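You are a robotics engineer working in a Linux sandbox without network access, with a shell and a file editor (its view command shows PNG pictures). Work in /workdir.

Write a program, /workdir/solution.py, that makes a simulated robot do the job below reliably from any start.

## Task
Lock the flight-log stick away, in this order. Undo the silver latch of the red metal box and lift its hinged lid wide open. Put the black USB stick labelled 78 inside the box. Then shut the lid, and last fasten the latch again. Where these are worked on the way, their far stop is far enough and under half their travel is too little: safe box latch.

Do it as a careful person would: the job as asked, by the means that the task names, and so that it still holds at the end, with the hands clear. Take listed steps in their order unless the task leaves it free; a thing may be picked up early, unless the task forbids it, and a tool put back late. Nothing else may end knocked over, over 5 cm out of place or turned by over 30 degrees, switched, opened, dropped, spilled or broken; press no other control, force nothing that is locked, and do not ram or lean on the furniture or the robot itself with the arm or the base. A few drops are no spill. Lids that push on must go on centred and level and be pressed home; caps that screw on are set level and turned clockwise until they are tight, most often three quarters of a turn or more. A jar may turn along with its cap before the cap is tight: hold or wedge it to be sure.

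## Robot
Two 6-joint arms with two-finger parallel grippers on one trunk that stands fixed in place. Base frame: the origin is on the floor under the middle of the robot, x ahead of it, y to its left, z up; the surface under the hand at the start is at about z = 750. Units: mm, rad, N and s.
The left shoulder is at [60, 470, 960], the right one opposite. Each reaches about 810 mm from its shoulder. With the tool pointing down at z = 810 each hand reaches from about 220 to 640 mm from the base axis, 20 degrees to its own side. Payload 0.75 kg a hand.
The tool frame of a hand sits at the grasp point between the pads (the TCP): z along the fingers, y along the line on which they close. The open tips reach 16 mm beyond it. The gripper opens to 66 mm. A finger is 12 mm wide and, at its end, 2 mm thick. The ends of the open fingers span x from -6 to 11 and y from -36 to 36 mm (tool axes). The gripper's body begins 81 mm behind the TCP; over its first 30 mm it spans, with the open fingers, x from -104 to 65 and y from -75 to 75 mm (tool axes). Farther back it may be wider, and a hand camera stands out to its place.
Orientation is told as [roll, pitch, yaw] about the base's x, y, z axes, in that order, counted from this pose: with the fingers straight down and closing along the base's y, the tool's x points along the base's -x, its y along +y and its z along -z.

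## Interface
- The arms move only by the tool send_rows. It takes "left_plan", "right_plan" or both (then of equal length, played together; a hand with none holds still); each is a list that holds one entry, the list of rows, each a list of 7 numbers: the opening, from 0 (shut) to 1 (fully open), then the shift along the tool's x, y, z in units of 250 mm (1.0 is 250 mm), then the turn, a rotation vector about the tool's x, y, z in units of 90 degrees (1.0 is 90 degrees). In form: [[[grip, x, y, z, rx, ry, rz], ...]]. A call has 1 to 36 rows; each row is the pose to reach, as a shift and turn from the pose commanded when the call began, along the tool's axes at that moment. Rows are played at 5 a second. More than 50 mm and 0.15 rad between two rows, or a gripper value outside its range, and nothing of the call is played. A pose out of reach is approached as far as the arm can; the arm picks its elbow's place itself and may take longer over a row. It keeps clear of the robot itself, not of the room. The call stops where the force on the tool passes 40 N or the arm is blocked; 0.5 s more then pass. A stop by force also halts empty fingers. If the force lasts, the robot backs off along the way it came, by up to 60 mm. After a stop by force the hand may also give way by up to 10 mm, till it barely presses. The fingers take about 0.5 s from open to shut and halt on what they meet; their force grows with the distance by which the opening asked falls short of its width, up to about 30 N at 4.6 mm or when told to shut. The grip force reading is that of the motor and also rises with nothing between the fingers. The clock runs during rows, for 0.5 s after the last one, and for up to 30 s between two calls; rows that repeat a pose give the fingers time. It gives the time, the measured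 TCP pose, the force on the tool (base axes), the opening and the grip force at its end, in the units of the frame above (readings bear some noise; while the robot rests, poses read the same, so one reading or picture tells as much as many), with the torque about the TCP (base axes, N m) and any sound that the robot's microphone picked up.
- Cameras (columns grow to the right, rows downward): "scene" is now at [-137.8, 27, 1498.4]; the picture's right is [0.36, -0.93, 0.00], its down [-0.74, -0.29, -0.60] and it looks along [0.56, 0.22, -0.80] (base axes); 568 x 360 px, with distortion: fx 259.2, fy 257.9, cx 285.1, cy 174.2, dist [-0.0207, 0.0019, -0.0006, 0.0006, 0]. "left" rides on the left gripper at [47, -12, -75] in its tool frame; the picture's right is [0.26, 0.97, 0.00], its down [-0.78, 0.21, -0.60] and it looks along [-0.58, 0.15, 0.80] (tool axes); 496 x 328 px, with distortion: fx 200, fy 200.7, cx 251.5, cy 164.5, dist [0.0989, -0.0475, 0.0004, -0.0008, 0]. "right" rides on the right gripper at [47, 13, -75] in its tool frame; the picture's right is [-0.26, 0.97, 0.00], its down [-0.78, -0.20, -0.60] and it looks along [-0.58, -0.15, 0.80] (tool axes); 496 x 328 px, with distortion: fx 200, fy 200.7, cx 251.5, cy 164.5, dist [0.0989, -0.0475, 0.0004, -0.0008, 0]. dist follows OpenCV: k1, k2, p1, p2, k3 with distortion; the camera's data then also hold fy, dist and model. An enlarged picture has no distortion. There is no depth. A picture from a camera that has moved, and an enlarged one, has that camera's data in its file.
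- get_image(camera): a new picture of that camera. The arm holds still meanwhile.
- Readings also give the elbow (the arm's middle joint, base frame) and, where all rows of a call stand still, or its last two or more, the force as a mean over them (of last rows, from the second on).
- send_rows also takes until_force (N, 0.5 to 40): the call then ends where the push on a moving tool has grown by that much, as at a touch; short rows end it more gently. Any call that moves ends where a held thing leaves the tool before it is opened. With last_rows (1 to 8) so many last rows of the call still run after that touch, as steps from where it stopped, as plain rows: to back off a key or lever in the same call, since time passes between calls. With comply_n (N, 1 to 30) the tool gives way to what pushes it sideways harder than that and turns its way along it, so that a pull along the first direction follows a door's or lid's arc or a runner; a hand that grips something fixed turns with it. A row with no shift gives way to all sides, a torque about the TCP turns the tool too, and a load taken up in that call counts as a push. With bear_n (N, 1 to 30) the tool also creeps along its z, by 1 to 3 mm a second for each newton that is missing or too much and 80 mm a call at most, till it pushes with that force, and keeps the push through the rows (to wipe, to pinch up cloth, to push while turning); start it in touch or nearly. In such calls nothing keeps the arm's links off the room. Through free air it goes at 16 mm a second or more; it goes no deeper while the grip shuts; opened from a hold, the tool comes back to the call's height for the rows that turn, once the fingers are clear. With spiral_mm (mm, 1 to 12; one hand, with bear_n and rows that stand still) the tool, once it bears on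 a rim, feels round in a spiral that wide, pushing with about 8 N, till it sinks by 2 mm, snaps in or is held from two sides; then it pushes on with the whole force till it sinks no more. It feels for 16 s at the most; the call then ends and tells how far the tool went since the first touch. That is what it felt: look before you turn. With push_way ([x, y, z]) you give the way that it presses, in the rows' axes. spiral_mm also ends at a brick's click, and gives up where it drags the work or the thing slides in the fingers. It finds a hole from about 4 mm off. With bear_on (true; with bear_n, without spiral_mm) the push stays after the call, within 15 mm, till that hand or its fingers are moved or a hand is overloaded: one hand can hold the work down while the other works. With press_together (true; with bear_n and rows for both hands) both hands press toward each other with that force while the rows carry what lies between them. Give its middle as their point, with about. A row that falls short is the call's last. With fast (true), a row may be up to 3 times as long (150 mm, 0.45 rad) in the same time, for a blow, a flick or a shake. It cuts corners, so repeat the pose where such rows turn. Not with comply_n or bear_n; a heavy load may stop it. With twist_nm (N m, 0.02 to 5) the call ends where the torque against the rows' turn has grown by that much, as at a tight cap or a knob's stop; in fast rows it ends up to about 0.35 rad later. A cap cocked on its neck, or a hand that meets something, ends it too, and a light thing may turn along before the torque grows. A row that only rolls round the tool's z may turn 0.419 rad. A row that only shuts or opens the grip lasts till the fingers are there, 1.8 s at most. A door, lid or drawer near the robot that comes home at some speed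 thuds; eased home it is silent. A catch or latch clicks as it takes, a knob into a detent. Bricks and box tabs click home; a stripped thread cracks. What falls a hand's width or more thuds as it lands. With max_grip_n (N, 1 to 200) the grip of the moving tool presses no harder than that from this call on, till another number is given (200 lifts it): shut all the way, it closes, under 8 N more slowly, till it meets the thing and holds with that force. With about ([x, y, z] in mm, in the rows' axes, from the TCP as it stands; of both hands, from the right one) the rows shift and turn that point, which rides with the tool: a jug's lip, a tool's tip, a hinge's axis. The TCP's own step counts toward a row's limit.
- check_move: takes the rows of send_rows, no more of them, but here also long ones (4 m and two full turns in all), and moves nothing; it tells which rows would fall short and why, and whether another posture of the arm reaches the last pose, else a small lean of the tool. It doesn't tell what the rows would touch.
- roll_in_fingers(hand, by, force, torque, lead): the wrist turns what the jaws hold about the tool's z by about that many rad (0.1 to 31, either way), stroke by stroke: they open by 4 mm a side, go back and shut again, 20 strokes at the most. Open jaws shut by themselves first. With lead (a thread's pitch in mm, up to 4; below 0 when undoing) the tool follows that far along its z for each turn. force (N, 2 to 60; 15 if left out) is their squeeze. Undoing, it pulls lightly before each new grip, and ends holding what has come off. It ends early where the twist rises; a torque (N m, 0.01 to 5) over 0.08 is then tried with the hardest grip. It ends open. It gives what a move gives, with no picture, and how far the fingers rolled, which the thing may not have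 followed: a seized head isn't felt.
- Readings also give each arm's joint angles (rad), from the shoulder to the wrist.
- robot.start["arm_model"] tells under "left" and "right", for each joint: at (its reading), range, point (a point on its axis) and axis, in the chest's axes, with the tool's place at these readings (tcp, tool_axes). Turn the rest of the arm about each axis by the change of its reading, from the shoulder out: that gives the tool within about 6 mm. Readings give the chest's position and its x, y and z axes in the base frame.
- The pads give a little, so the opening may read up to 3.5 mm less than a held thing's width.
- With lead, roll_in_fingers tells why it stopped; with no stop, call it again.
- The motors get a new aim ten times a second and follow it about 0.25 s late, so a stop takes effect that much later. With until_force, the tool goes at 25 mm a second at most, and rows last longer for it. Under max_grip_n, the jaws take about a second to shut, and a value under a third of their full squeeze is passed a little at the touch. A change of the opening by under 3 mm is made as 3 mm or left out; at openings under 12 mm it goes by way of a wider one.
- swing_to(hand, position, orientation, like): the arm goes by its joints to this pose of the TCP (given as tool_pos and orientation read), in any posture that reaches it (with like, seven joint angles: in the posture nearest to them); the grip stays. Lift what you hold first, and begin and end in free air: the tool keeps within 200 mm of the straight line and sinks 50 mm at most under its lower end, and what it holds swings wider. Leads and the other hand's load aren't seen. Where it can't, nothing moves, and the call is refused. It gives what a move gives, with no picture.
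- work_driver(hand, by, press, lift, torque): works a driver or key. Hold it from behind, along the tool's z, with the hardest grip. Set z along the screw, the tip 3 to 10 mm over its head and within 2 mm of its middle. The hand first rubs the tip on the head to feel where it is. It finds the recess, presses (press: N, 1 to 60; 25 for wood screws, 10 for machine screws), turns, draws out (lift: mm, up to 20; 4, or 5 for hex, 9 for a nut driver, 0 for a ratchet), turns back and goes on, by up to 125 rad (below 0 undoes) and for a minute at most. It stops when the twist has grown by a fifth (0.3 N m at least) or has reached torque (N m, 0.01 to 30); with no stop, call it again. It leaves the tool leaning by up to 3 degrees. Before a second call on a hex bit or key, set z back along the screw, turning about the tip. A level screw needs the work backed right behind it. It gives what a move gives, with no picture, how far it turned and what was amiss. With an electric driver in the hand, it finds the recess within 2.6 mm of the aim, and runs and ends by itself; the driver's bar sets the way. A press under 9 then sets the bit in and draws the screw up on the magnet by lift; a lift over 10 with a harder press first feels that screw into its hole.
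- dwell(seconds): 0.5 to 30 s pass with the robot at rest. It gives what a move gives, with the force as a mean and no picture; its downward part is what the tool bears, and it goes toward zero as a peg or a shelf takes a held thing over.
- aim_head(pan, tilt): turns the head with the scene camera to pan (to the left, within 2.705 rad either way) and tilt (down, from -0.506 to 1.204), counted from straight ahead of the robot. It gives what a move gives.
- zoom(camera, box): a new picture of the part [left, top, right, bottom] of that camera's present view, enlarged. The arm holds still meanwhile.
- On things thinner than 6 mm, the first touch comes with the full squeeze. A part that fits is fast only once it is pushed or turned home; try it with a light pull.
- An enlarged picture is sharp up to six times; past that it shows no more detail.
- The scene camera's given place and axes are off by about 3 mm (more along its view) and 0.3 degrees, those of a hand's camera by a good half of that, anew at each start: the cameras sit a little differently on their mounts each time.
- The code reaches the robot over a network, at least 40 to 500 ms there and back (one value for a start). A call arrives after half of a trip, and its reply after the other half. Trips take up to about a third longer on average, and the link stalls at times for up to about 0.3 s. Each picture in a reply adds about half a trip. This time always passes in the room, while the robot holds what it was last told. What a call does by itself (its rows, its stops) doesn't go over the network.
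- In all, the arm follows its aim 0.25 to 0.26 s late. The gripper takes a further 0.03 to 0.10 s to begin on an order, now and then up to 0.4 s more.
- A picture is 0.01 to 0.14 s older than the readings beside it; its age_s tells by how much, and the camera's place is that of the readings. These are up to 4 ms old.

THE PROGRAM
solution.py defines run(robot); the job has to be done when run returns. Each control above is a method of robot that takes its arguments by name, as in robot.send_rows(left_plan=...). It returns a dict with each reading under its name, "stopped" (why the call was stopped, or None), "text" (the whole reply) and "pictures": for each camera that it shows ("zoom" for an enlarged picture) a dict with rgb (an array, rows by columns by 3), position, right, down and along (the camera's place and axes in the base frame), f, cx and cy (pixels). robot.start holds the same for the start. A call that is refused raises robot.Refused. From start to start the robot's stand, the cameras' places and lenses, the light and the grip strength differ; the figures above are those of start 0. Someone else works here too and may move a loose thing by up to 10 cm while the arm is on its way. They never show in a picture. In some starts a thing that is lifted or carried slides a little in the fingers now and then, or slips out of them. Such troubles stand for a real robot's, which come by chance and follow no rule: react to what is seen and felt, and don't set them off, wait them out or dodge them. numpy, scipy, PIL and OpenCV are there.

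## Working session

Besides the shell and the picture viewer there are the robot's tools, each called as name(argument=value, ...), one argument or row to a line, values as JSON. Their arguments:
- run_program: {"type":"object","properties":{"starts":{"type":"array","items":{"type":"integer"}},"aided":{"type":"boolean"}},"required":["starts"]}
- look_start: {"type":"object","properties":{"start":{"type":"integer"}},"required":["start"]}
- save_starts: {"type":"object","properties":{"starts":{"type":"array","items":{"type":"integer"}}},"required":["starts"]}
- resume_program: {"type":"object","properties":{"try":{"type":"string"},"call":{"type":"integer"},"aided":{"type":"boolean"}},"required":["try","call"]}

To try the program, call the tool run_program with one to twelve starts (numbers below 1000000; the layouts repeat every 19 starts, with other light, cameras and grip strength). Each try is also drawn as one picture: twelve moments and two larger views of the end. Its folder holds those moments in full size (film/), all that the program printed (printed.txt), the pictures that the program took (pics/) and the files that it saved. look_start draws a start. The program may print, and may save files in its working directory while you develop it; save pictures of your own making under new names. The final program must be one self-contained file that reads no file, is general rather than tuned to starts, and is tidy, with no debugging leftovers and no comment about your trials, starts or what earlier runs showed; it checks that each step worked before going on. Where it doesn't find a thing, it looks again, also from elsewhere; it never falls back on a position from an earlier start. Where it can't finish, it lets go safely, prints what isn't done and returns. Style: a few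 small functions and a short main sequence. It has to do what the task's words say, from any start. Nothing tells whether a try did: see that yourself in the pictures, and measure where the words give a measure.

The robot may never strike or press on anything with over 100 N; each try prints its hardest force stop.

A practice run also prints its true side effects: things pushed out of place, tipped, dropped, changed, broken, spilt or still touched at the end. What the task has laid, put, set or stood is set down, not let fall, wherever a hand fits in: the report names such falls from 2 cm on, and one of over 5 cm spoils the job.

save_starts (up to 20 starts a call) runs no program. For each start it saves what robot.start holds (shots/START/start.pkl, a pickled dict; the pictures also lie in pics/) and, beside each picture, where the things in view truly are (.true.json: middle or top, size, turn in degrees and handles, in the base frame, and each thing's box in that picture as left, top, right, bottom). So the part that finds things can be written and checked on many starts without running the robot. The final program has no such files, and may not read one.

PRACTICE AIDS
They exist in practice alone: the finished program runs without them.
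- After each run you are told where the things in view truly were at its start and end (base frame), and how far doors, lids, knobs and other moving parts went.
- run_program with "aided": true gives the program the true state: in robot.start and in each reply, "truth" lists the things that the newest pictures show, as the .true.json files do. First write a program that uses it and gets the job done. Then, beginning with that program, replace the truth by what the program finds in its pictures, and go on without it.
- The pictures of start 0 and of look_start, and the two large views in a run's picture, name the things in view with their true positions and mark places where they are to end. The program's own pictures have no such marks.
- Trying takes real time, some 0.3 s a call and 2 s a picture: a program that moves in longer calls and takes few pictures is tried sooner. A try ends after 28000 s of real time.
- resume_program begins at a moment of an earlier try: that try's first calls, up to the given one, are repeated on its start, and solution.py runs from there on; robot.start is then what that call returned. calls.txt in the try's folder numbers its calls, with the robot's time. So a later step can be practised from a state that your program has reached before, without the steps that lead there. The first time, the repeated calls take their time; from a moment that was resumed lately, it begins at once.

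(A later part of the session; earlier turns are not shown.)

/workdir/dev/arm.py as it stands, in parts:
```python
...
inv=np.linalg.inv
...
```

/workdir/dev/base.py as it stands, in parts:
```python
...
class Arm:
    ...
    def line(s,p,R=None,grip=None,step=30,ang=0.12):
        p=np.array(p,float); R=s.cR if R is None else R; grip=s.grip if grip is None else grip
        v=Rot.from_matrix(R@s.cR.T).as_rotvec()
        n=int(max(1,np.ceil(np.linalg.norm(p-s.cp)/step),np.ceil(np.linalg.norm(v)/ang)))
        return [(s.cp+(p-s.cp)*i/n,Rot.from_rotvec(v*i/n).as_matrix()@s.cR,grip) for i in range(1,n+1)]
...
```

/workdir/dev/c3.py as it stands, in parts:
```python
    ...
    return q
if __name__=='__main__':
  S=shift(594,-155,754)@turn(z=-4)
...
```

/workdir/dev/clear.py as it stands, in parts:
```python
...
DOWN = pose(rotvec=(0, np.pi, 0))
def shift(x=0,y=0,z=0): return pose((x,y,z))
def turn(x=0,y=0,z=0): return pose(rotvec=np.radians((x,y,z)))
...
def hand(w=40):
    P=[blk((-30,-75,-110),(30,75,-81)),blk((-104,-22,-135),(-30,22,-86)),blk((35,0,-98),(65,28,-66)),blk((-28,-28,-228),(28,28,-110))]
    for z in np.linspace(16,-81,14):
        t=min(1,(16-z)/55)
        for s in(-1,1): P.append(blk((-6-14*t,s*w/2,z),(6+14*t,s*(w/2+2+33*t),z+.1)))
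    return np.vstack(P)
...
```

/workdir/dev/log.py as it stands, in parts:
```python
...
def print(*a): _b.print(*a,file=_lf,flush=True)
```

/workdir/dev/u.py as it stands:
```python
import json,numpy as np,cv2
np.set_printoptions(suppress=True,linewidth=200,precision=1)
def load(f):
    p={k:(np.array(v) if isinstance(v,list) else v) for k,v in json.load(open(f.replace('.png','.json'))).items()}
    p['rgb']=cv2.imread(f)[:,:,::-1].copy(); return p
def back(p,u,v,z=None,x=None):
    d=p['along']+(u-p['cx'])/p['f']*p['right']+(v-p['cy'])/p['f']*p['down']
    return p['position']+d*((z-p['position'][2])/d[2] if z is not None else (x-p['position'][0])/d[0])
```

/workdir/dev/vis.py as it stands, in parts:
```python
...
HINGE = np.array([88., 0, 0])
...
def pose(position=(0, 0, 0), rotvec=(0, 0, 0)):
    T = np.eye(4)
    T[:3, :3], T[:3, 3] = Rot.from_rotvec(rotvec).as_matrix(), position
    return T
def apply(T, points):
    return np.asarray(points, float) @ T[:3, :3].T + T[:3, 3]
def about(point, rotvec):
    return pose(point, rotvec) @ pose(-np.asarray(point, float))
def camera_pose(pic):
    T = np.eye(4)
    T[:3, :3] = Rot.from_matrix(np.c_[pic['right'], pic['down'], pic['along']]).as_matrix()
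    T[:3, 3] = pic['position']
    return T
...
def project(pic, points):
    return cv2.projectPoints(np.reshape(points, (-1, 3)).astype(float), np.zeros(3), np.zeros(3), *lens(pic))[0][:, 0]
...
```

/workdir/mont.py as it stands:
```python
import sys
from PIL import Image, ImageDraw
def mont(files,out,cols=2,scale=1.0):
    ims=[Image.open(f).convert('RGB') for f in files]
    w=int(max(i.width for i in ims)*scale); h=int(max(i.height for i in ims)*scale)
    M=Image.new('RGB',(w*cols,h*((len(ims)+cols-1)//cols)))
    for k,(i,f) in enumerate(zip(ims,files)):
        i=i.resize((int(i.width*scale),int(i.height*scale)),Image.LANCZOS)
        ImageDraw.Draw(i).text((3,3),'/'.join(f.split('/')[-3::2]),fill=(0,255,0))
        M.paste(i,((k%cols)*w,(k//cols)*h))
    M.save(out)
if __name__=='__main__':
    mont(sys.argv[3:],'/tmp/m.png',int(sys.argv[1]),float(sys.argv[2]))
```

```bash
cd /workdir; for s in 6 7 8; do echo == $s; cut -c1-200 runs/007_start$s/log.txt; done; ls runs/007_start7/pics | grep png | tr '\n' ' '
```

```text
== 6
r 3.1 [ 298.7 -399.4 1119.7] err [-1.3  0.6 -0.3] [-0.2 -0.2  0.2] F [4. 0. 8.] M [-0.02  0.37  0.04] w 65.9 0.1 
r 9.0 [ 357.5 -309.5 1015. ] err [-0.3 -1.2  0.2] [-0.3  0.2  0.1] F [12.  0.  5.] M [-0.02  0.35  0.16] w 40.0 0.2 
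r 11.4 [ 458.6 -218.4  891.5] err [ 0.8 -0.1 -3.3] [-0.3  0.7 -0. ] F [-11.  -6.   2.] M [-0.1   0.3   0.17] w 40.0 0.1 
r 12.4 [ 458.7 -217.9  891.3] err [ 0.9  0.4 -3.5] [-0.2  0.1 -0. ] F [15.  6. -3.] M [-0.02  0.39  0.15] w 40.0 0.0 
r 13.5 [ 457.6 -217.3  895.2] err [-0.2  1.   0.4] [ 0.3 -0.1 -0.1] F [13.  7. -3.] M [-0.05 -0.11 -0.03] w 40.0 0.1 
   STATE [('usb stick', [594.0, -155.0, 758.0], -4.0)]
r 16.1 [ 458.  -218.8  824. ] err [ 0.2 -0.5  4.2] [-0.  -0.2  0.1] F [2. 1. 4.] M [0.07 0.29 0.2 ] w 40.0 0.0 
r 17.2 [ 457.4 -219.5  819. ] err [-0.4 -1.2 -0.8] [-0.1  0.2 -0.2] F [-2. -2.  6.] M [0.04 0.33 0.26] w 40.0 0.1 
   STATE [('usb stick', [594.0, -155.0, 758.0], -4.0), ('battery safe box', [359.0, 170.0, 802.0], -90.0)]
r 19.8 [ 538.5 -198.2  807.2] err [ 0.7  0.1 -2.6] [ 0.3  0.1 -0.2] F [-15.  -6.   4.] M [ 0.02 -0.27 -0.16] w 40.0 0.1 
   STATE [('usb stick', [553.0, -101.0, 758.0], -11.0), ('battery safe box', [359.0, 170.0, 802.0], -90.0)]
r 22.4 [ 457.9 -218.5  818.9] err [ 0.1 -0.2 -0.9] [-0.3  0.2  0.4] F [12.  6. -7.] M [0.08 0.27 0.24] w 40.0 0.1 
   STATE [('usb stick', [542.0, -85.0, 758.0], -12.0), ('battery safe box', [359.0, 170.0, 802.0], -90.0)]
== 7
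r 2.7 [ 298.2 -400.  1120.6] err [-1.8  0.   0.6] [-0.   0.   0.2] F [4. 1. 8.] M [-0.03  0.42  0.07] w 66.0 0.1 
r 7.6 [ 308.4 -259.1 1015.4] err [ 0.6 -0.8  0.6] [-0.2 -0.3  0.3] F [5. 2. 7.] M [-0.21  0.41  0.07] w 40.0 0.1 
r 9.8 [ 406.5 -170.   887.9] err [-1.3 -1.7 -6.9] [-0.8  0.6 -0.3] F [-11.  -8.   2.] M [-0.29  0.36  0.14] w 40.0 0.1 
r 10.6 [ 408.9 -167.   893.1] err [ 1.1  1.3 -1.7] [ 0.   0.1 -0.2] F [-3.  0. -9.] M [ 0.05 -0.27  0.01] w 40.0 0.1 
   STATE [('usb stick', [544.0, -105.0, 758.0], -4.0)]
r 11.9 [ 410.1 -166.   823. ] err [2.3 2.3 3.2] [ 0.1 -0.3  0.6] F [3. 1. 3.] M [-0.03  0.34  0.19] w 40.0 0.1 
r 12.7 [ 408.4 -169.3  818.8] err [ 0.6 -1.  -1. ] [ 0.2  0.3 -0.7] F [5. 0. 4.] M [-0.04  0.36  0.26] w 40.0 0.1 
   STATE [('usb stick', [544.0, -105.0, 758.0], -4.0)]
r 14.2 [ 486.7 -149.9  808.4] err [-1.1 -1.6 -1.4] [-0.1  0.1  0. ] F [-13.  -7.   4.] M [ 0.05 -0.36 -0.15] w 40.0 0.1 
   STATE [('usb stick', [544.0, -105.0, 758.0], -4.0)]
r 15.3 [ 527.4 -142.7  788.6] err [-0.4  0.6 -1.2] [-0.2  0.   0.4] F [-15.  -8.   3.] M [ 0.14 -0.32 -0.19] w 40.0 0.1 
   STATE [('usb stick', [544.0, -105.0, 758.0], -4.0)]
r 16.6 [ 541.  -128.4  773.7] err [ 3.2 -0.1  8.9] [ 0.5 -0.5 -0.1] F [-14.  -9.   8.] M [-0.18  0.37  0.21] w 40.3 0.4 
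r 17.4 [ 542.  -127.2  773.2] err [4.2 1.1 8.4] [ 0.5 -0.7 -0.5] F [-18. -16.  22.] M [0.02 1.01 0.4 ] w 40.0 0.1 
r 18.1 [ 542.1 -126.9  772.9] err [4.3 1.4 8.1] [ 0.6 -0.9  0.1] F [-2. -7. 25.] M [-0.1   0.94  0.51] w 39.8 0.1 
r 18.8 [ 542.2 -127.   772.4] err [4.4 1.3 7.6] [ 0.9 -0.7 -0.8] F [-2. -8. 29.] M [0.23 1.22 0.44] w 39.6 0.1 
r 19.6 [ 541.8 -126.9  772.3] err [4.  1.4 7.5] [ 1.  -0.5 -0.7] F [-4. -8. 28.] M [ 0.35  0.15 -0.06] w 38.9 0.0 
r 20.3 [ 541.7 -126.6  772.4] err [3.9 1.7 7.6] [ 0.7 -0.7 -0.8] F [ 0. -6. 32.] M [ 0.6   0.4  -0.25] w 38.7 0.1 
r 21.1 [ 541.7 -126.2  772.7] err [ 3.9  2.1 12.9] [ 0.4 -1.2  0.1] F [ 6. -3. 38.] M [0.18 1.07 0.24] w 38.7 0.2 
   STATE [('usb stick', [546.0, -105.0, 758.0], -5.0)]
r 22.1 [ 540.3 -125.7  773. ] err [-1.4  0.5  0.3] [0.1 0.4 0.3] F [4. 0. 4.] M [-0.13  0.56  0.3 ] w 35.2 0.2 stopped in row 1 (right hand): the force on the tool passed its limit at 46 N (the readin
   STATE [('usb stick', [546.0, -105.0, 758.0], -5.0)]
r 23.4 [ 530.4 -142.   792.6] err [2.6 1.3 2.8] [ 0.2 -0.6 -0. ] F [13.  9. -9.] M [ 0.1  -0.33 -0.17] w 19.8 22.7  stops so far: 1, the hardest at 46 N
   STATE [('usb stick', [546.0, -121.0, 775.0], -22.0)]
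r 25.3 [ 410.2 -166.1  823.8] err [2.4 2.2 4. ] [ 0.3 -0.4  0. ] F [12.  8. -7.] M [-0.05  0.34  0.27] w 19.8 22.6  stops so far: 1, the hardest at 46 N
   STATE [('usb stick', [425.0, -143.0, 807.0], -22.0)]
== 8
r 2.5 [ 299.2 -400.6 1119.1] err [-0.8 -0.6 -0.9] [-0.2 -0.3 -0. ] F [4. 0. 8.] M [0.   0.27 0.04] w 66.0 0.1 
r 7.2 [ 307.1 -308.5 1015.5] err [-0.7 -0.2  0.7] [-0.2  0.   0.2] F [11.  3.  4.] M [-0.05  0.32  0.06] w 40.0 0.0 
r 9.6 [ 407.  -217.2  891.5] err [-0.8  1.1 -3.3] [-0.3  0.3  0.2] F [-9. -6.  3.] M [-0.16  0.24  0.13] w 40.0 0.1 
r 10.3 [ 408.6 -218.9  894.6] err [ 0.8 -0.6 -0.2] [-0.1  0.2 -0.2] F [ 3.  4. -8.] M [ 0.03 -0.31 -0.04] w 40.0 0.1 
   STATE [('usb stick', [544.0, -155.0, 758.0], -4.0)]
r 11.6 [ 410.9 -218.6  821.1] err [ 3.1 -0.3  1.3] [-0.3 -0.2  0.2] F [ 3. -0.  2.] M [0.11 0.16 0.16] w 40.0 0.1 
r 12.5 [ 407.5 -218.4  818.1] err [-0.3 -0.1 -1.7] [ 0.2  0.4 -0.6] F [2. 0. 0.] M [ 0.01  0.01 -0.04] w 40.0 0.2 
   STATE [('usb stick', [544.0, -155.0, 758.0], -4.0), ('battery safe box', [309.0, 170.0, 802.0], -90.0)]
r 14.2 [ 486.4 -196.   809. ] err [-1.4  2.3 -0.8] [0.2 0.  0.5] F [-11.  -4.   6.] M [-0.11 -0.26 -0.13] w 40.0 0.1 
   STATE [('usb stick', [544.0, -155.0, 758.0], -4.0)]
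r 15.4 [ 526.8 -194.8  789.6] err [-1.  -1.5 -0.2] [-0. -0.  0.] F [-14.  -5.   4.] M [ 0.02 -0.25 -0.18] w 40.0 0.1 
   STATE [('usb stick', [544.0, -155.0, 758.0], -4.0)]
r 17.0 [ 542.3 -177.7  771.8] err [4.5 0.6 7. ] [ 0.2 -0.4 -0.1] F [-15. -10.  15.] M [-0.04  0.49  0.36] w 40.1 0.4 
r 18.0 [ 542.4 -177.3  771.5] err [4.6 1.  6.7] [ 0.9 -0.9 -1.2] F [ 6. -0. 11.] M [0.25 0.28 0.04] w 39.5 0.0 
r 18.7 [ 541.4 -177.4  771.7] err [3.6 0.9 6.9] [ 0.9 -0.5 -1. ] F [ 2.  1. 12.] M [ 0.21 -0.37 -0.37] w 38.3 0.1 
r 19.5 [ 541.2 -177.4  771.7] err [3.4 0.9 6.9] [ 0.5 -0.6 -0.6] F [ 4.  1. 15.] M [ 0.43 -0.2  -0.48] w 38.4 0.1 
r 20.4 [ 541.  -177.1  771.8] err [3.2 1.2 7. ] [ 0.1 -1.   0.3] F [ 4.  2. 19.] M [ 0.24 -0.36 -0.4 ] w 38.0 0.1 
r 21.1 [ 541.1 -177.1  771.7] err [3.3 1.2 6.9] [ 0.2 -0.6  0. ] F [-1. -1. 22.] M [ 0.46 -0.3  -0.57] w 38.0 0.0 
r 21.9 [ 541.6 -177.1  771.5] err [ 3.8  1.2 11.7] [ 0.5 -0.9  0.3] F [ 3. -4. 34.] M [0.26 0.65 0.24] w 38.7 0.2 
   STATE [('usb stick', [544.0, -156.0, 758.0], -4.0)]
r 22.9 [ 537.9 -175.3  771. ] err [-3.7  1.8 -0.5] [-0.   0.3  0.1] F [-1. -0.  3.] M [0.12 0.26 0.07] w 30.7 0.2 stopped in row 1 (right hand): the force on the tool passed its limit at 54 N (the rea
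   STATE [('usb stick', [544.0, -155.0, 758.0], -5.0)]
r 24.2 [ 530.7 -192.8  794.1] err [2.9 0.5 4.3] [ 0.4 -0.4  0.1] F [13.  8. -9.] M [-0.06 -0.25 -0.15] w 0.0 0.2  stops so far: 1, the hardest at 54 N
   STATE [('usb stick', [549.0, -158.0, 758.0], -12.0)]
r 26.1 [ 410.1 -220.   823.5] err [ 2.3 -1.7  3.7] [ 0.2 -0.7 -0. ] F [12.  5. -6.] M [0.16 0.2  0.24] w 0.0 25.4  stops so far: 1, the hardest at 54 N
   STATE [('usb stick', [549.0, -158.0, 758.0], -12.0)]
000_left.png 000_right.png 000_scene.png 003_scene.png 004_zoom.png 009_right.png 010_zoom.png 013_right.png 014_zoom.png 016_right.png 017_zoom.png 020_right.png 021_zoom.png 030_right.png 031_zoom.png 032_zoom.png 034_right.png 035_zoom.png 037_right.png 038_zoom.png 040_right.png 041_zoom.png 043_zoom.png 
```

```bash
cd /workdir && ls runs/007_start6/pics | grep png | tr '\n' ' '; python3 mont.py 3 1.15 runs/007_start7/pics/{009_right,013_right,016_right,020_right,021_zoom,030_right,032_zoom,037_right,043_zoom}.png runs/007_start8/pics/{020_right,030_right,032_zoom}.png
```

```text
000_left.png 000_right.png 000_scene.png 003_scene.png 004_zoom.png 010_right.png 011_zoom.png 015_right.png 016_zoom.png 019_right.png 020_zoom.png 022_right.png 023_zoom.png 024_zoom.png 
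```

View /tmp/m.png

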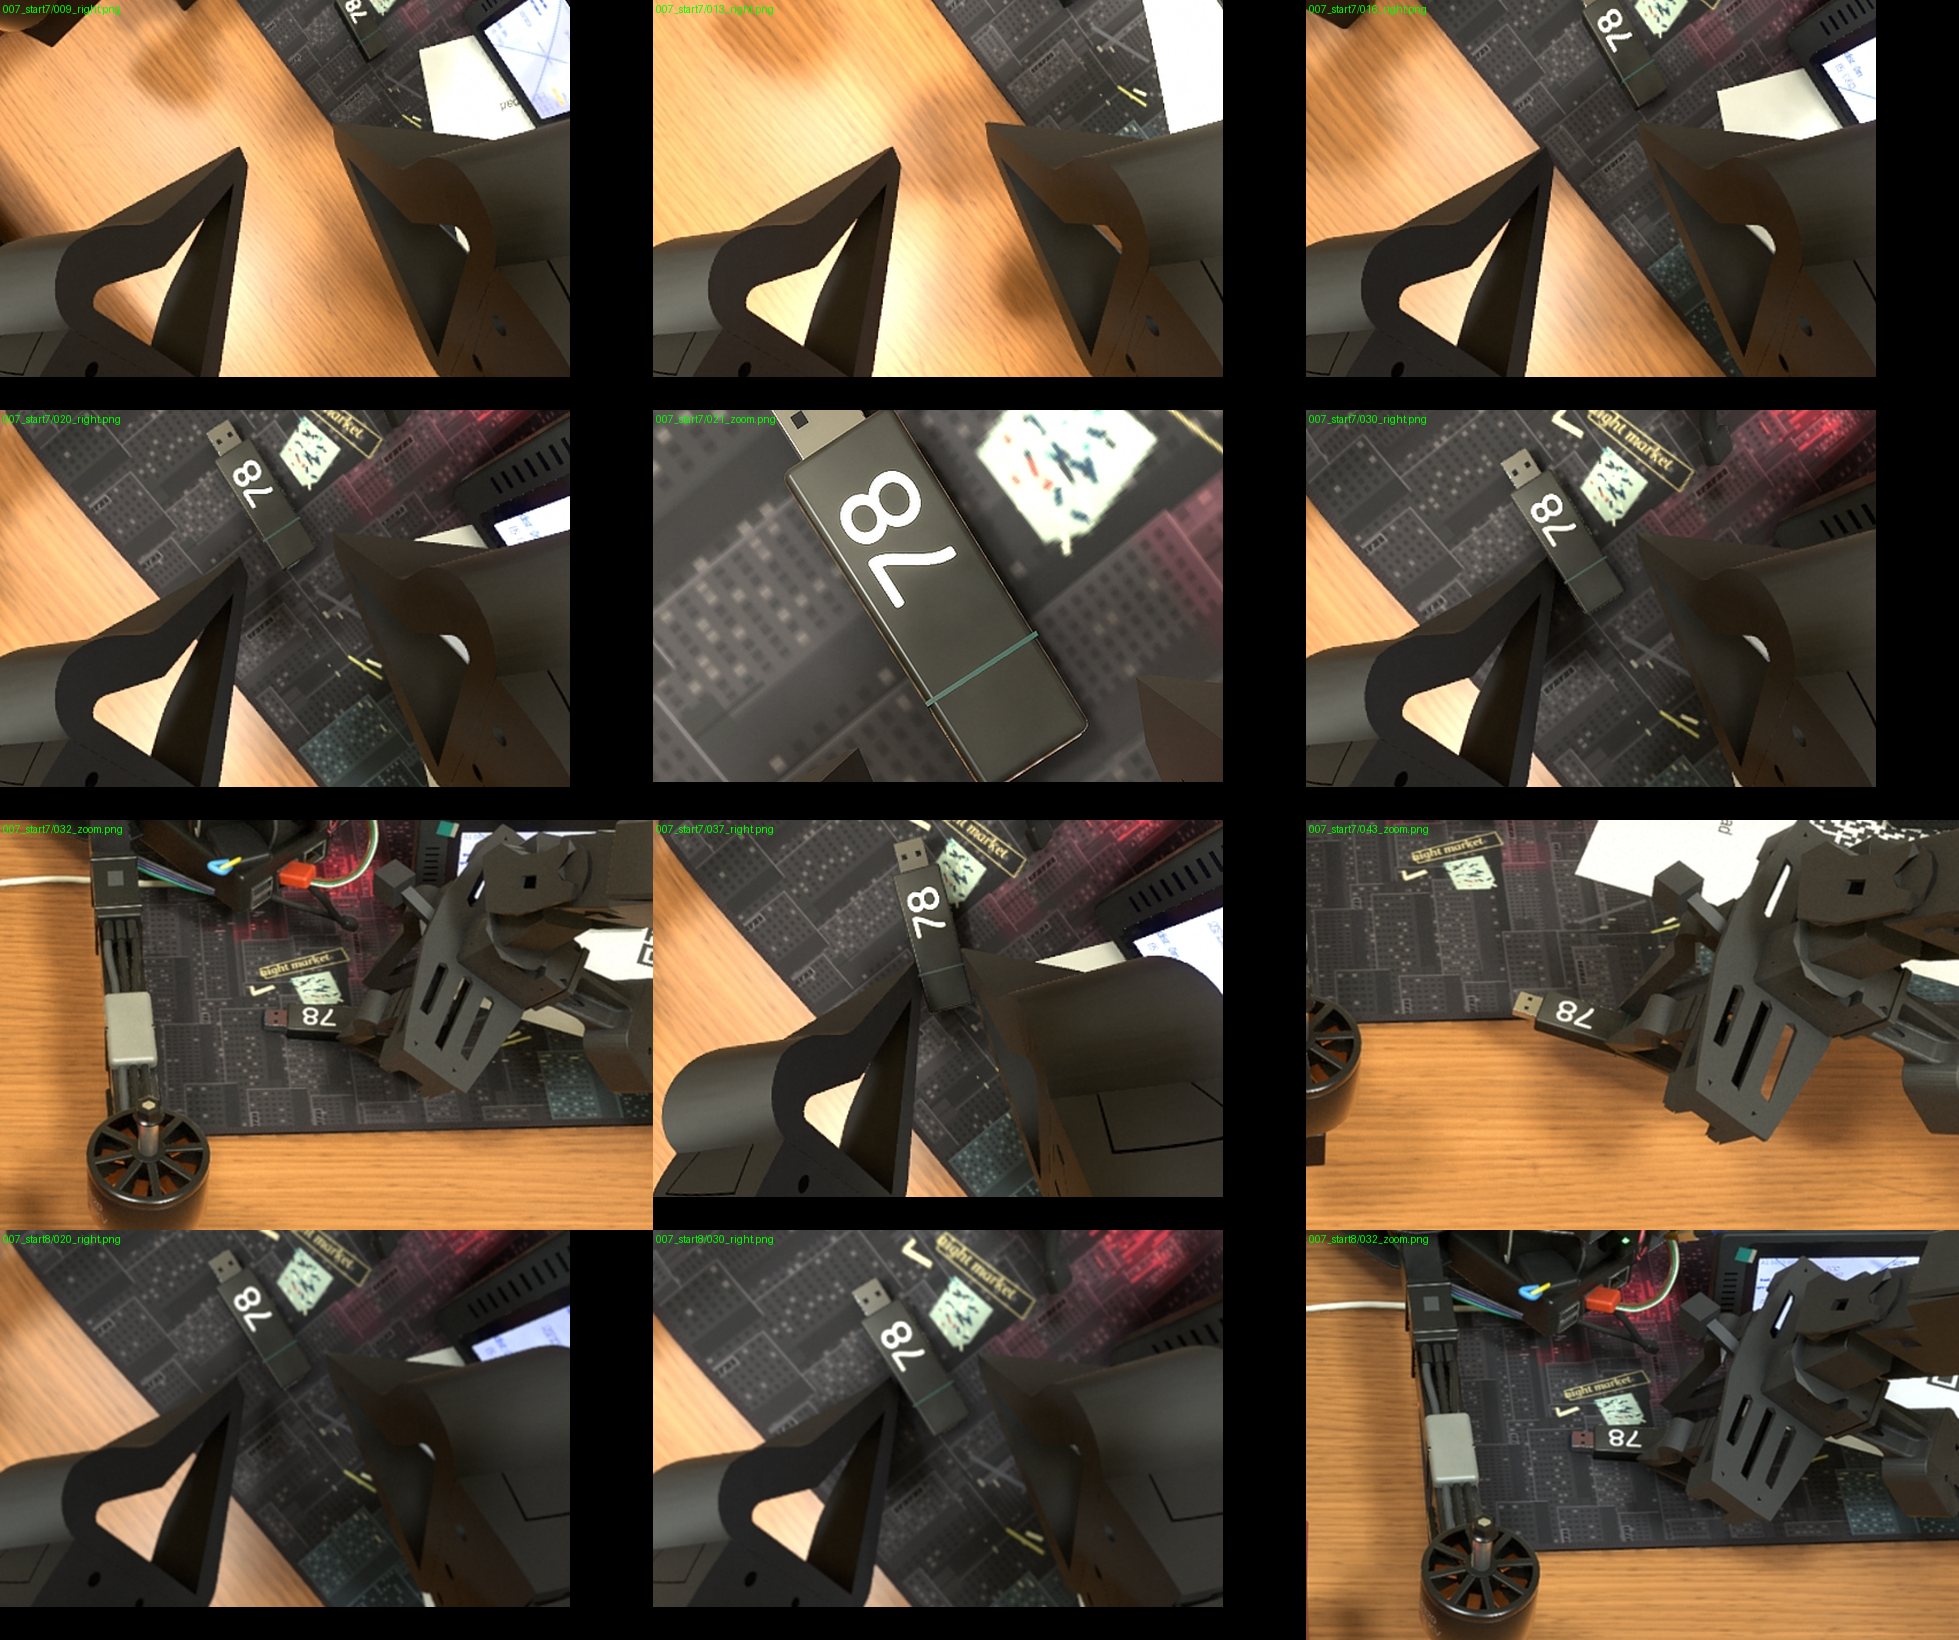

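```bash
cd /workdir && cat > dev/top.py <<'E'
import sys; sys.path.insert(0,'dev')
from vis import *
from u import load
def top(p,cam,z,x0=100,x1=700,y0=-400,y1=400,s=1.):
    X,Y=np.meshgrid(np.arange(x1,x0,-s),np.arange(y1,y0,-s),indexing='ij')
    P=apply(np.linalg.inv(cam),np.c_[X.ravel(),Y.ravel(),np.full(X.size,z)])
    uv=project(p,P).astype(np.float32); uv[(P[:,2]<1)|(np.hypot(P[:,0],P[:,1])>1.5*P[:,2])]=-1
    im=cv2.remap(p['rgb'],uv.reshape(*X.shape,2),None,cv2.INTER_LINEAR)[:,:,::-1].copy()
    for x in range(x0,x1,50): cv2.line(im,(0,int((x1-x)/s)),(im.shape[1],int((x1-x)/s)),(0,255,0),1); cv2.putText(im,str(x),(0,int((x1-x)/s)-2),0,.4,(0,255,0))
    for y in range(y0,y1,50): cv2.line(im,(int((y1-y)/s),0),(int((y1-y)/s),im.shape[0]),(0,255,0),1); cv2.putText(im,str(y),(int((y1-y)/s),10),0,.4,(0,255,0))
    return im
if __name__=='__main__':
    a=[]
    for f in sys.argv[1:]:
        p=load(f); a.append(top(p,camera_pose(p),750,x0=50,x1=550))
    cv2.imwrite('/tmp/m.png',np.vstack([np.hstack(a[i:i+2]) for i in range(0,len(a),2)]))
E
ls runs/006_start1/pics runs/006_start2/pics | grep right.png | tr '\n' ' '; python3 dev/top.py runs/006_start0/pics/003_scene.png runs/006_start0/pics/022_right.png runs/006_start2/pics/003_scene.png $(ls runs/006_start2/pics/*right.png | sed -n 2p)
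```

```text
000_right.png 016_right.png 019_right.png 021_right.png 023_right.png 026_right.png 029_right.png 000_right.png 017_right.png 020_right.png 022_right.png 024_right.png 027_right.png 031_right.png 
```

View /tmp/m.png

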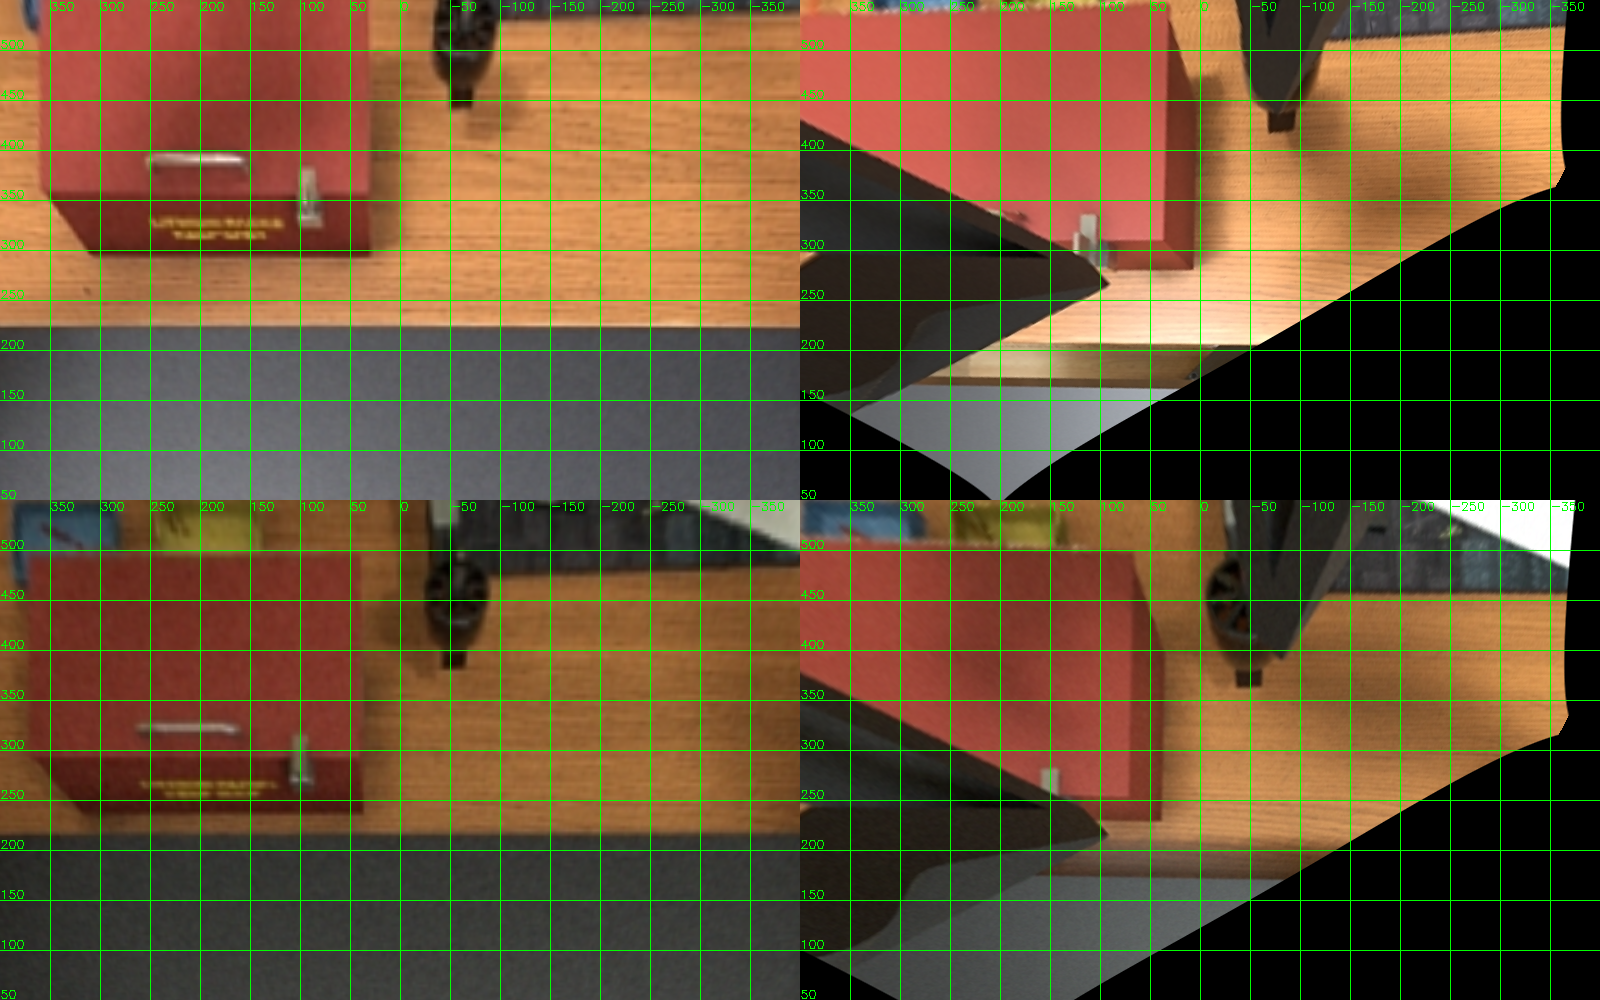

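```bash
cd /workdir && cat > dev/c4.py <<'E'
import sys; sys.path.insert(0,'dev')
from clear import hand,blk,shift,turn,DOWN
from vis import *
from scipy.optimize import differential_evolution as de
np.set_printoptions(suppress=True,linewidth=200,precision=0)
H=hand(32)
ST=np.array([[x,y,z] for x in(-10,10) for y in (-35,35) for z in (0,9)])
def sbox(P,a,b):
    q=np.maximum(np.array(a)-P,P-np.array(b)); return (np.linalg.norm(np.maximum(q,0),axis=1)+np.minimum(q.max(1),0)).min()
def scene(P,bx,by):
    Q=P-[bx,by,850]
    L=apply(np.linalg.inv(about(HINGE,(0,np.radians(100),0))),Q)
    d={'front':sbox(Q,(-85,-140,-100),(-82,140,0)),'back':sbox(Q,(82,-140,-100),(85,140,0)),'right':sbox(Q,(-85,-140,-100),(85,-137,0)),'left':sbox(Q,(-85,137,-100),(85,140,0)),
     'lid':sbox(L,(-87,-142,0),(87,142,3)),'latch':sbox(Q,(-108,-120,-20),(-85,-78,23)),'plat':sbox(P,(-300,-900,700),(175,900,833))}
    m=Q-[39,-223,0]; r=np.hypot(m[:,0],m[:,1])
    d['motor']=min(np.hypot(np.maximum(r-33,0),np.maximum(np.abs(m[:,2]-2)-28,0)).min()+np.minimum(np.maximum(r-33,np.abs(m[:,2]-2)-28),0).min(),sbox(m,(-6,-6,0),(6,6,62)))
    d['arm']=min(sbox(m,(0,-20,-45),(300,20,10)),sbox(m,(15,-14,-100),(45,14,0)))
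    return d
def reach(T,sh): return np.linalg.norm(apply(T,(0,0,-200))-sh)
SR=np.array([60,-470,960.]); SL=np.array([60,470,960.])
GR=shift(y=-18)@turn(y=-6)@turn(x=32)@turn(z=-90)@DOWN@shift(z=-13)
def lay(x,y,yaw,pitch,roll):
    S=shift(x,y,0)@turn(z=yaw)@turn(x=pitch)@turn(y=roll); h=-apply(S,ST)[:,2].min(); return shift(z=753+h)@S,h
def direct(v,bx,by,show=False):
    S,h=lay(bx+v[0],by+v[1],*v[2:5]); S=shift(z=v[5])@S; T=S@GR
    d=scene(np.vstack([apply(T,H),apply(S,ST)]),bx,by); d['reach']=606-reach(T,SR); d['drop']=2*(22-h-v[5])
    if show: print(v,{k:round(x) for k,x in d.items() if x<40},'drop',round(h+v[5]))
    return -min(d.values())
def relay(v,bx,by,roll,show=False):
    S,h=lay(bx+v[0],by+v[1],v[2],v[3],v[4]); T=S@GR; P=apply(T,H)
    d={'R'+k:x for k,x in scene(P,bx,by).items()}; d['Rtable']=P[H[:,2]<-40,2].min()-750
    T=shift(bx+v[0],by+v[1],751)@turn(x=v[5],y=v[6])@turn(z=v[2]+roll)@DOWN@shift(z=-16)
    d.update({'L'+k:x for k,x in scene(apply(T,H),bx,by).items()}); d['reach']=606-reach(T,SL); d['edge']=v[0]+160-35
    if show: print(roll,v,{k:round(x) for k,x in d.items() if x<40})
    return -min(d.values())
if __name__=='__main__':
  for b in ((320,220),(320,170),(370,170)):
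    r=de(direct,[(-70,60),(-130,0),(-120,120),(-35,5),(-25,25),(0,15)],args=b,maxiter=40,popsize=12,seed=0,polish=False); print(b,'direct',round(-r.fun)); direct(r.x,*b,True)
    for roll in (90,-90):
        r=de(relay,[(-110,0),(-330,-180),(-60,80),(-15,0),(-10,10),(-12,12),(-8,8)],args=(*b,roll),maxiter=30,popsize=10,seed=0,polish=False); print(b,'relay',round(-r.fun)); relay(r.x,*b,roll,True)
E
time python3 dev/c4.py
```

```text
(320, 220) direct 4
[ 22. -61. -15. -13.   2.  12.] {'front': 6, 'back': 18, 'right': 5, 'lid': 11, 'latch': 7, 'motor': 7, 'arm': 35, 'reach': 4, 'drop': 4} drop 20
(320, 220) relay 26
90 [ -89. -301.   72.  -10.  -10.   -3.    7.] {'Rmotor': 29, 'Lplat': 26, 'Lmotor': 28, 'reach': 30, 'edge': 36}
(320, 220) relay 26
-90 [ -74. -329.   48.   -9.    8.  -10.    4.] {'Lplat': 26, 'Lmotor': 26, 'reach': 27}
(320, 170) direct 11
[  8. -54. -35. -23.   9.   1.] {'front': 11, 'back': 22, 'right': 11, 'lid': 20, 'latch': 13, 'motor': 37, 'reach': 12, 'drop': 13} drop 16
(320, 170) relay 21
90 [-101. -285.   80.  -12.  -10.   -8.    8.] {'Rplat': 35, 'Rmotor': 24, 'Lplat': 21, 'reach': 22, 'edge': 24}
(320, 170) relay 17
-90 [ -78. -297.   48.   -7.   -8.  -10.   -1.] {'Rplat': 29, 'Lplat': 17, 'Lmotor': 17, 'reach': 18}
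(370, 170) direct 3
[ 19. -40.  11. -21. -12.   6.] {'front': 6, 'back': 19, 'right': 5, 'lid': 13, 'latch': 4, 'motor': 7, 'arm': 23, 'reach': 3, 'drop': 3} drop 20
(370, 170) relay 25
90 [ -98. -278.   31.   -7.   -5.  -10.    1.] {'Rplat': 36, 'Llatch': 39, 'Lplat': 26, 'Lmotor': 25, 'reach': 25, 'edge': 27}
(370, 170) relay 33
-90 [ -92. -279.   52.   -2.   -6.  -12.   -3.] {'Rmotor': 35, 'Rtable': 33, 'Lfront': 39, 'Lright': 38, 'Lplat': 33, 'Lmotor': 33, 'reach': 33, 'edge': 33}
real	0m58.772s
user	0m58.912s
sys	0m0.036s
```

```bash
cd /workdir && cat > dev/c5.py <<'E'
import sys; sys.path.insert(0,'dev')
from c4 import *
B=((320,220),(320,170),(370,170))
for roll in (90,-90):
  for lim in (0.1,8):
    r=de(lambda v:max(relay(v,*b,roll) for b in B),[(-110,0),(-330,-180),(-60,100),(-lim,0),(-lim,lim),(-12,12),(-8,8)],maxiter=25,popsize=10,seed=0,polish=False); print('relay',round(-r.fun))
    for b in B: relay(r.x,*b,roll,True)
E
time python3 dev/c5.py
```

```text
relay 15
90 [ -93. -271.   54.   -0.   -0.   -9.    8.] {'Rplat': 38, 'Rmotor': 16, 'Rarm': 31, 'Rtable': 29, 'Lright': 35, 'Lplat': 15, 'Lmotor': 17, 'edge': 32}
90 [ -93. -271.   54.   -0.   -0.   -9.    8.] {'Rplat': 38, 'Rmotor': 16, 'Rarm': 31, 'Rtable': 29, 'Lright': 35, 'Lplat': 15, 'Lmotor': 17, 'reach': 35, 'edge': 32}
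90 [ -93. -271.   54.   -0.   -0.   -9.    8.] {'Rmotor': 16, 'Rarm': 31, 'Rtable': 29, 'Lright': 35, 'Lplat': 31, 'Lmotor': 17, 'reach': 16, 'edge': 32}
relay 12
90 [ -77. -266.   21.   -7.    6.   -5.   -1.] {'Rplat': 22, 'Rmotor': 25, 'Lfront': 15, 'Lright': 15, 'Llatch': 29, 'Lplat': 12, 'Lmotor': 13, 'Larm': 39}
90 [ -77. -266.   21.   -7.    6.   -5.   -1.] {'Rplat': 22, 'Rmotor': 25, 'Lfront': 15, 'Lright': 15, 'Llatch': 29, 'Lplat': 12, 'Lmotor': 13, 'Larm': 39, 'reach': 31}
90 [ -77. -266.   21.   -7.    6.   -5.   -1.] {'Rmotor': 25, 'Lfront': 15, 'Lright': 15, 'Llatch': 29, 'Lplat': 38, 'Lmotor': 13, 'Larm': 39, 'reach': 13}
relay 15
-90 [ -76. -290.   50.   -0.    0.  -12.   -3.] {'Rmotor': 27, 'Rtable': 29, 'Lplat': 15, 'Lmotor': 16}
-90 [ -76. -290.   50.   -0.    0.  -12.   -3.] {'Rmotor': 27, 'Rtable': 29, 'Lplat': 15, 'Lmotor': 16, 'reach': 33}
-90 [ -76. -290.   50.   -0.    0.  -12.   -3.] {'Rmotor': 27, 'Rtable': 29, 'Lmotor': 16, 'reach': 16}
relay 16
-90 [ -85. -261.   50.   -4.   -6.  -12.    4.] {'Rplat': 30, 'Rmotor': 16, 'Rarm': 33, 'Rtable': 37, 'Lfront': 38, 'Lright': 21, 'Lplat': 17, 'Lmotor': 16}
-90 [ -85. -261.   50.   -4.   -6.  -12.    4.] {'Rplat': 30, 'Rmotor': 16, 'Rarm': 33, 'Rtable': 37, 'Lfront': 38, 'Lright': 21, 'Lplat': 17, 'Lmotor': 16}
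-90 [ -85. -261.   50.   -4.   -6.  -12.    4.] {'Rmotor': 16, 'Rarm': 33, 'Rtable': 37, 'Lfront': 38, 'Lright': 21, 'Lmotor': 16, 'reach': 36}
real	1m12.993s
user	1m13.052s
sys	0m0.068s
```

```bash
cd /workdir
cat > dev/l1.py <<'E'
import sys; sys.path.insert(0,'dev')
from vis import *
from u import load
p=load('runs/007_start7/pics/021_zoom.png'); print(p['rgb'].shape,p['f'],p['cx'],p['cy'])
im=cv2.resize(p['rgb'][:,:,::-1],None,fx=3,fy=3,interpolation=cv2.INTER_CUBIC); cv2.imwrite('/tmp/a.png',im)
# rectify with nominal pose
cam=camera_pose(p); s=10
S=pose((544,-105,762),(0,0,np.radians(-4)))
U,V=np.meshgrid(np.arange(-55,55,1/s),np.arange(30,-30,-1/s))
P=apply(np.linalg.inv(cam)@S,np.c_[-V.ravel(),U.ravel(),0*U.ravel()])
uv=project(p,P).astype(np.float32)
cv2.imwrite('/tmp/m.png',cv2.remap(p['rgb'],uv.reshape(*U.shape,2),None,cv2.INTER_CUBIC)[:,:,::-1])
E
python3 dev/l1.py
```

```text
(324, 496, 3) 608.7 307.4 406.0
```

View /tmp/m.png

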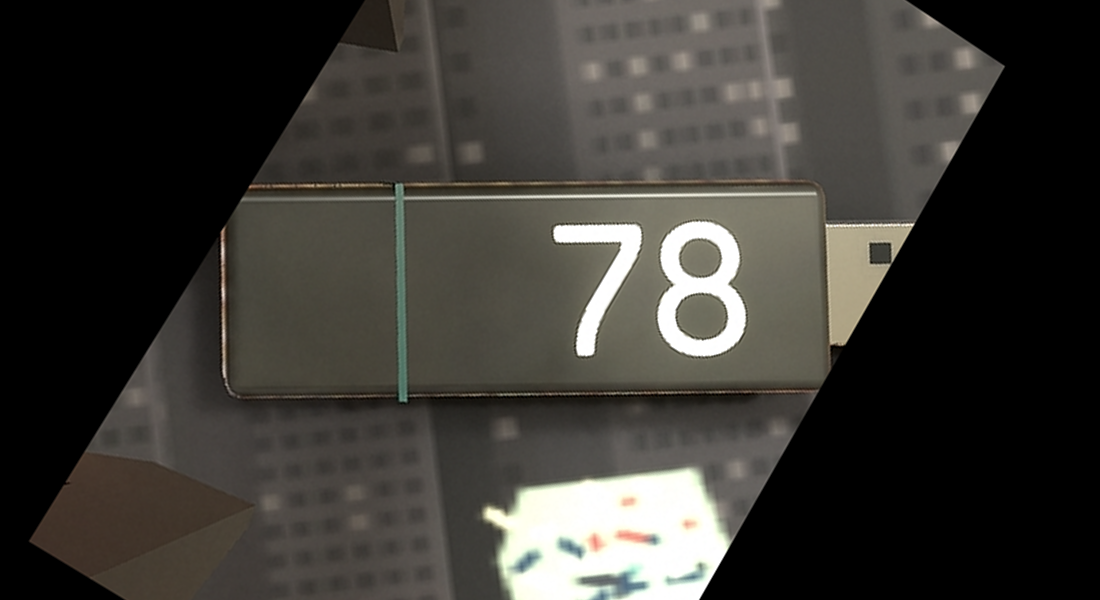

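```bash
cd /workdir && cat > dev/lab.py <<'E'
import sys; sys.path.insert(0,'dev')
from vis import *
inv=np.linalg.inv
def shift(x=0,y=0,z=0): return pose((x,y,z))
def turn(x=0,y=0,z=0): return pose(rotvec=np.radians((x,y,z)))
K=0.96
def draw_label(px):
    """white 78 on black, 25 x 18 mm, px pixels per mm"""
    im=np.zeros((180,250),np.uint8); c=np.array([124.5,89.5])
    t=np.linspace(0,2*np.pi,40); ring=np.c_[np.cos(t),np.sin(t)]
    for s in ([(-89,-56),(-18,-56),(-20,-43),(-39,-18),(-55,13),(-63,40),(-65,58)],ring*(31,28)+(50,-32),ring*(36,31)+(52,27)):
        cv2.polylines(im,[np.int32(np.round(np.array(s)*K+c))],False,255,17)
    return cv2.resize(im.astype(np.float32),None,fx=px/10,fy=px/10,interpolation=cv2.INTER_AREA)
def view(pic,cam,frame,half,px):
    """picture laid on the xy plane of frame; columns along x, rows along -y"""
    u,v=np.meshgrid(*[(np.arange(round(2*h*px))+.5)/px-h for h in half])
    P=apply(inv(cam)@frame,np.c_[u.ravel(),-v.ravel(),0*u.ravel()])
    uv=project(pic,P).astype(np.float32); uv[np.hypot(P[:,0],P[:,1])>1.5*P[:,2]]=-9
    return cv2.remap(pic['rgb'],uv.reshape(*u.shape,2),None,cv2.INTER_LINEAR).astype(np.float32)
def find_label(pic,cam,guess,reach):
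    gray=cv2.resize(view(pic,cam,guess,(reach,reach),2).mean(2),None,fx=.5,fy=.5,interpolation=cv2.INTER_AREA)
    gray=cv2.GaussianBlur(gray,(0,0),.6)
    tpl=cv2.GaussianBlur(draw_label(1),(0,0),.8); found=[]
    for a in range(0,360,10):
        M=cv2.getRotationMatrix2D((reach-.5,reach-.5),-a,1)
        g=cv2.warpAffine(gray,M,gray.shape)
        sc=cv2.matchTemplate(g,tpl,cv2.TM_CCOEFF_NORMED)
        _,s,_,(u,v)=cv2.minMaxLoc(sc); found.append((s,a,u+12.5-reach,reach-v-9))
    s,a,u,v=max(found); F=guess@turn(z=a)@shift(u,v)
    second=max([f[0] for f in found if np.linalg.norm((guess@turn(z=f[1])@shift(*f[2:])-F)[:3,3])>10],default=0)
    g=view(pic,cam,F,(17.5,14),4).mean(2)
    try: cc,W=cv2.findTransformECC(cv2.GaussianBlur(draw_label(4),(0,0),1.5),g,np.float32([[1,0,20],[0,1,20]]),cv2.MOTION_AFFINE,(3,60,1e-5),None,5)
    except cv2.error: return s,second,0,None
    c=np.array([[-10,-7],[10,-7],[10,7],[-10,7.]])
    q=((c*(1,-1)*4+(49.5,35.5))@W[:,:2].T+W[:,2]-(69.5,55.5))/4*(1,-1)
    return s,second,cc,apply(F,np.c_[q,np.zeros(4)])
def describe(q):
    ex=(q[1]+q[2]-q[0]-q[3])[:2]/40; ey=(q[2]+q[3]-q[0]-q[1])[:2]/28
    return q.mean(0)[:2],np.linalg.norm(ex),np.linalg.norm(ey),np.degrees(np.arctan2(ex[1],ex[0]))-90,np.degrees(np.arctan2(ey[1],ey[0]))%360-180
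if __name__=='__main__':
    import pickle,glob,time
    np.set_printoptions(suppress=True,linewidth=200,precision=1)
    for d in sorted(glob.glob('runs/00[67]_*')):
        log=pickle.load(open(d+'/log.pkl','rb')); st=None; print(d)
        for i,(n,kw,r) in enumerate(log):
            if r is None: continue
            for t in r.get('truth',[]):
                if t['name']=='usb stick': st=t
            if n not in('zoom','get_image') or st is None or kw['camera']=='left' or (n,kw['camera'])==('get_image','scene'): continue
            if '006' in d and kw['camera']!='scene': continue
            p=list(r['pictures'].values())[0]; c=np.array(st['centre'])+[0,0,4.5]
            t0=time.time(); s,s2,cc,q=find_label(p,camera_pose(p),pose(c),150)
            if s<.6: print('  ',i,n,kw['camera'],'none %.2f %.2f'%(s,cc)); continue
            if q is None: print('  ',i,'ecc fail %.2f'%s); continue
            m,sx,sy,a,b=describe(q); print('  ',i,n,kw['camera'],'%.2f %.2f %.3f'%(s,s2,cc),m-c[:2],'%.3f %.3f %.1f %.1f'%(sx,sy,a-st['yaw'],b-st['yaw']),'%.1fs'%(time.time()-t0))
E
python3 dev/lab.py
```

```text
runs/006_start0
   4 ecc fail 1.00
runs/006_start1
   4 ecc fail 1.00
runs/006_start2
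   4 ecc fail 1.00
runs/006_start3
   4 zoom scene 1.00 1.00 0.284 [-57.9 168.5] 1.239 1.574 -204.6 120.3 0.2s
runs/006_start4
   4 zoom scene 1.00 1.00 0.459 [ -29.9 -192.1] 2.656 2.977 -164.6 -125.4 0.2s
runs/006_start5
   4 ecc fail 1.00
runs/007_start6
   4 ecc fail 1.00
   9 ecc fail 1.00
   10 ecc fail 1.00
   13 ecc fail 1.00
   14 ecc fail 1.00
   16 ecc fail 1.00
   17 ecc fail 1.00
   19 ecc fail 1.00
   20 ecc fail 1.00
   21 ecc fail 1.00
runs/007_start7
   4 ecc fail 1.00
   8 ecc fail 1.00
   9 ecc fail 1.00
   12 ecc fail 1.00
   13 ecc fail 1.00
   15 ecc fail 1.00
   16 ecc fail 1.00
   18 ecc fail 1.00
   19 ecc fail 1.00
   27 ecc fail 1.00
   28 ecc fail 1.00
   29 ecc fail 1.00
   31 ecc fail 1.00
   32 ecc fail 1.00
   34 ecc fail 1.00
   35 ecc fail 1.00
   37 ecc fail 1.00
   38 ecc fail 1.00
   39 ecc fail 1.00
runs/007_start8
   4 zoom scene 1.00 1.00 0.342 [173.1  -6.4] 1.532 1.901 20.4 69.1 0.2s
   8 ecc fail 1.00
   9 ecc fail 1.00
   12 ecc fail 1.00
   13 ecc fail 1.00
   15 ecc fail 1.00
   16 ecc fail 1.00
   18 ecc fail 1.00
   19 ecc fail 1.00
   27 ecc fail 1.00
   28 ecc fail 1.00
   29 ecc fail 1.00
   31 ecc fail 1.00
   32 ecc fail 1.00
   34 ecc fail 1.00
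   35 ecc fail 1.00
   37 ecc fail 1.00
   38 ecc fail 1.00
   39 ecc fail 1.00
```

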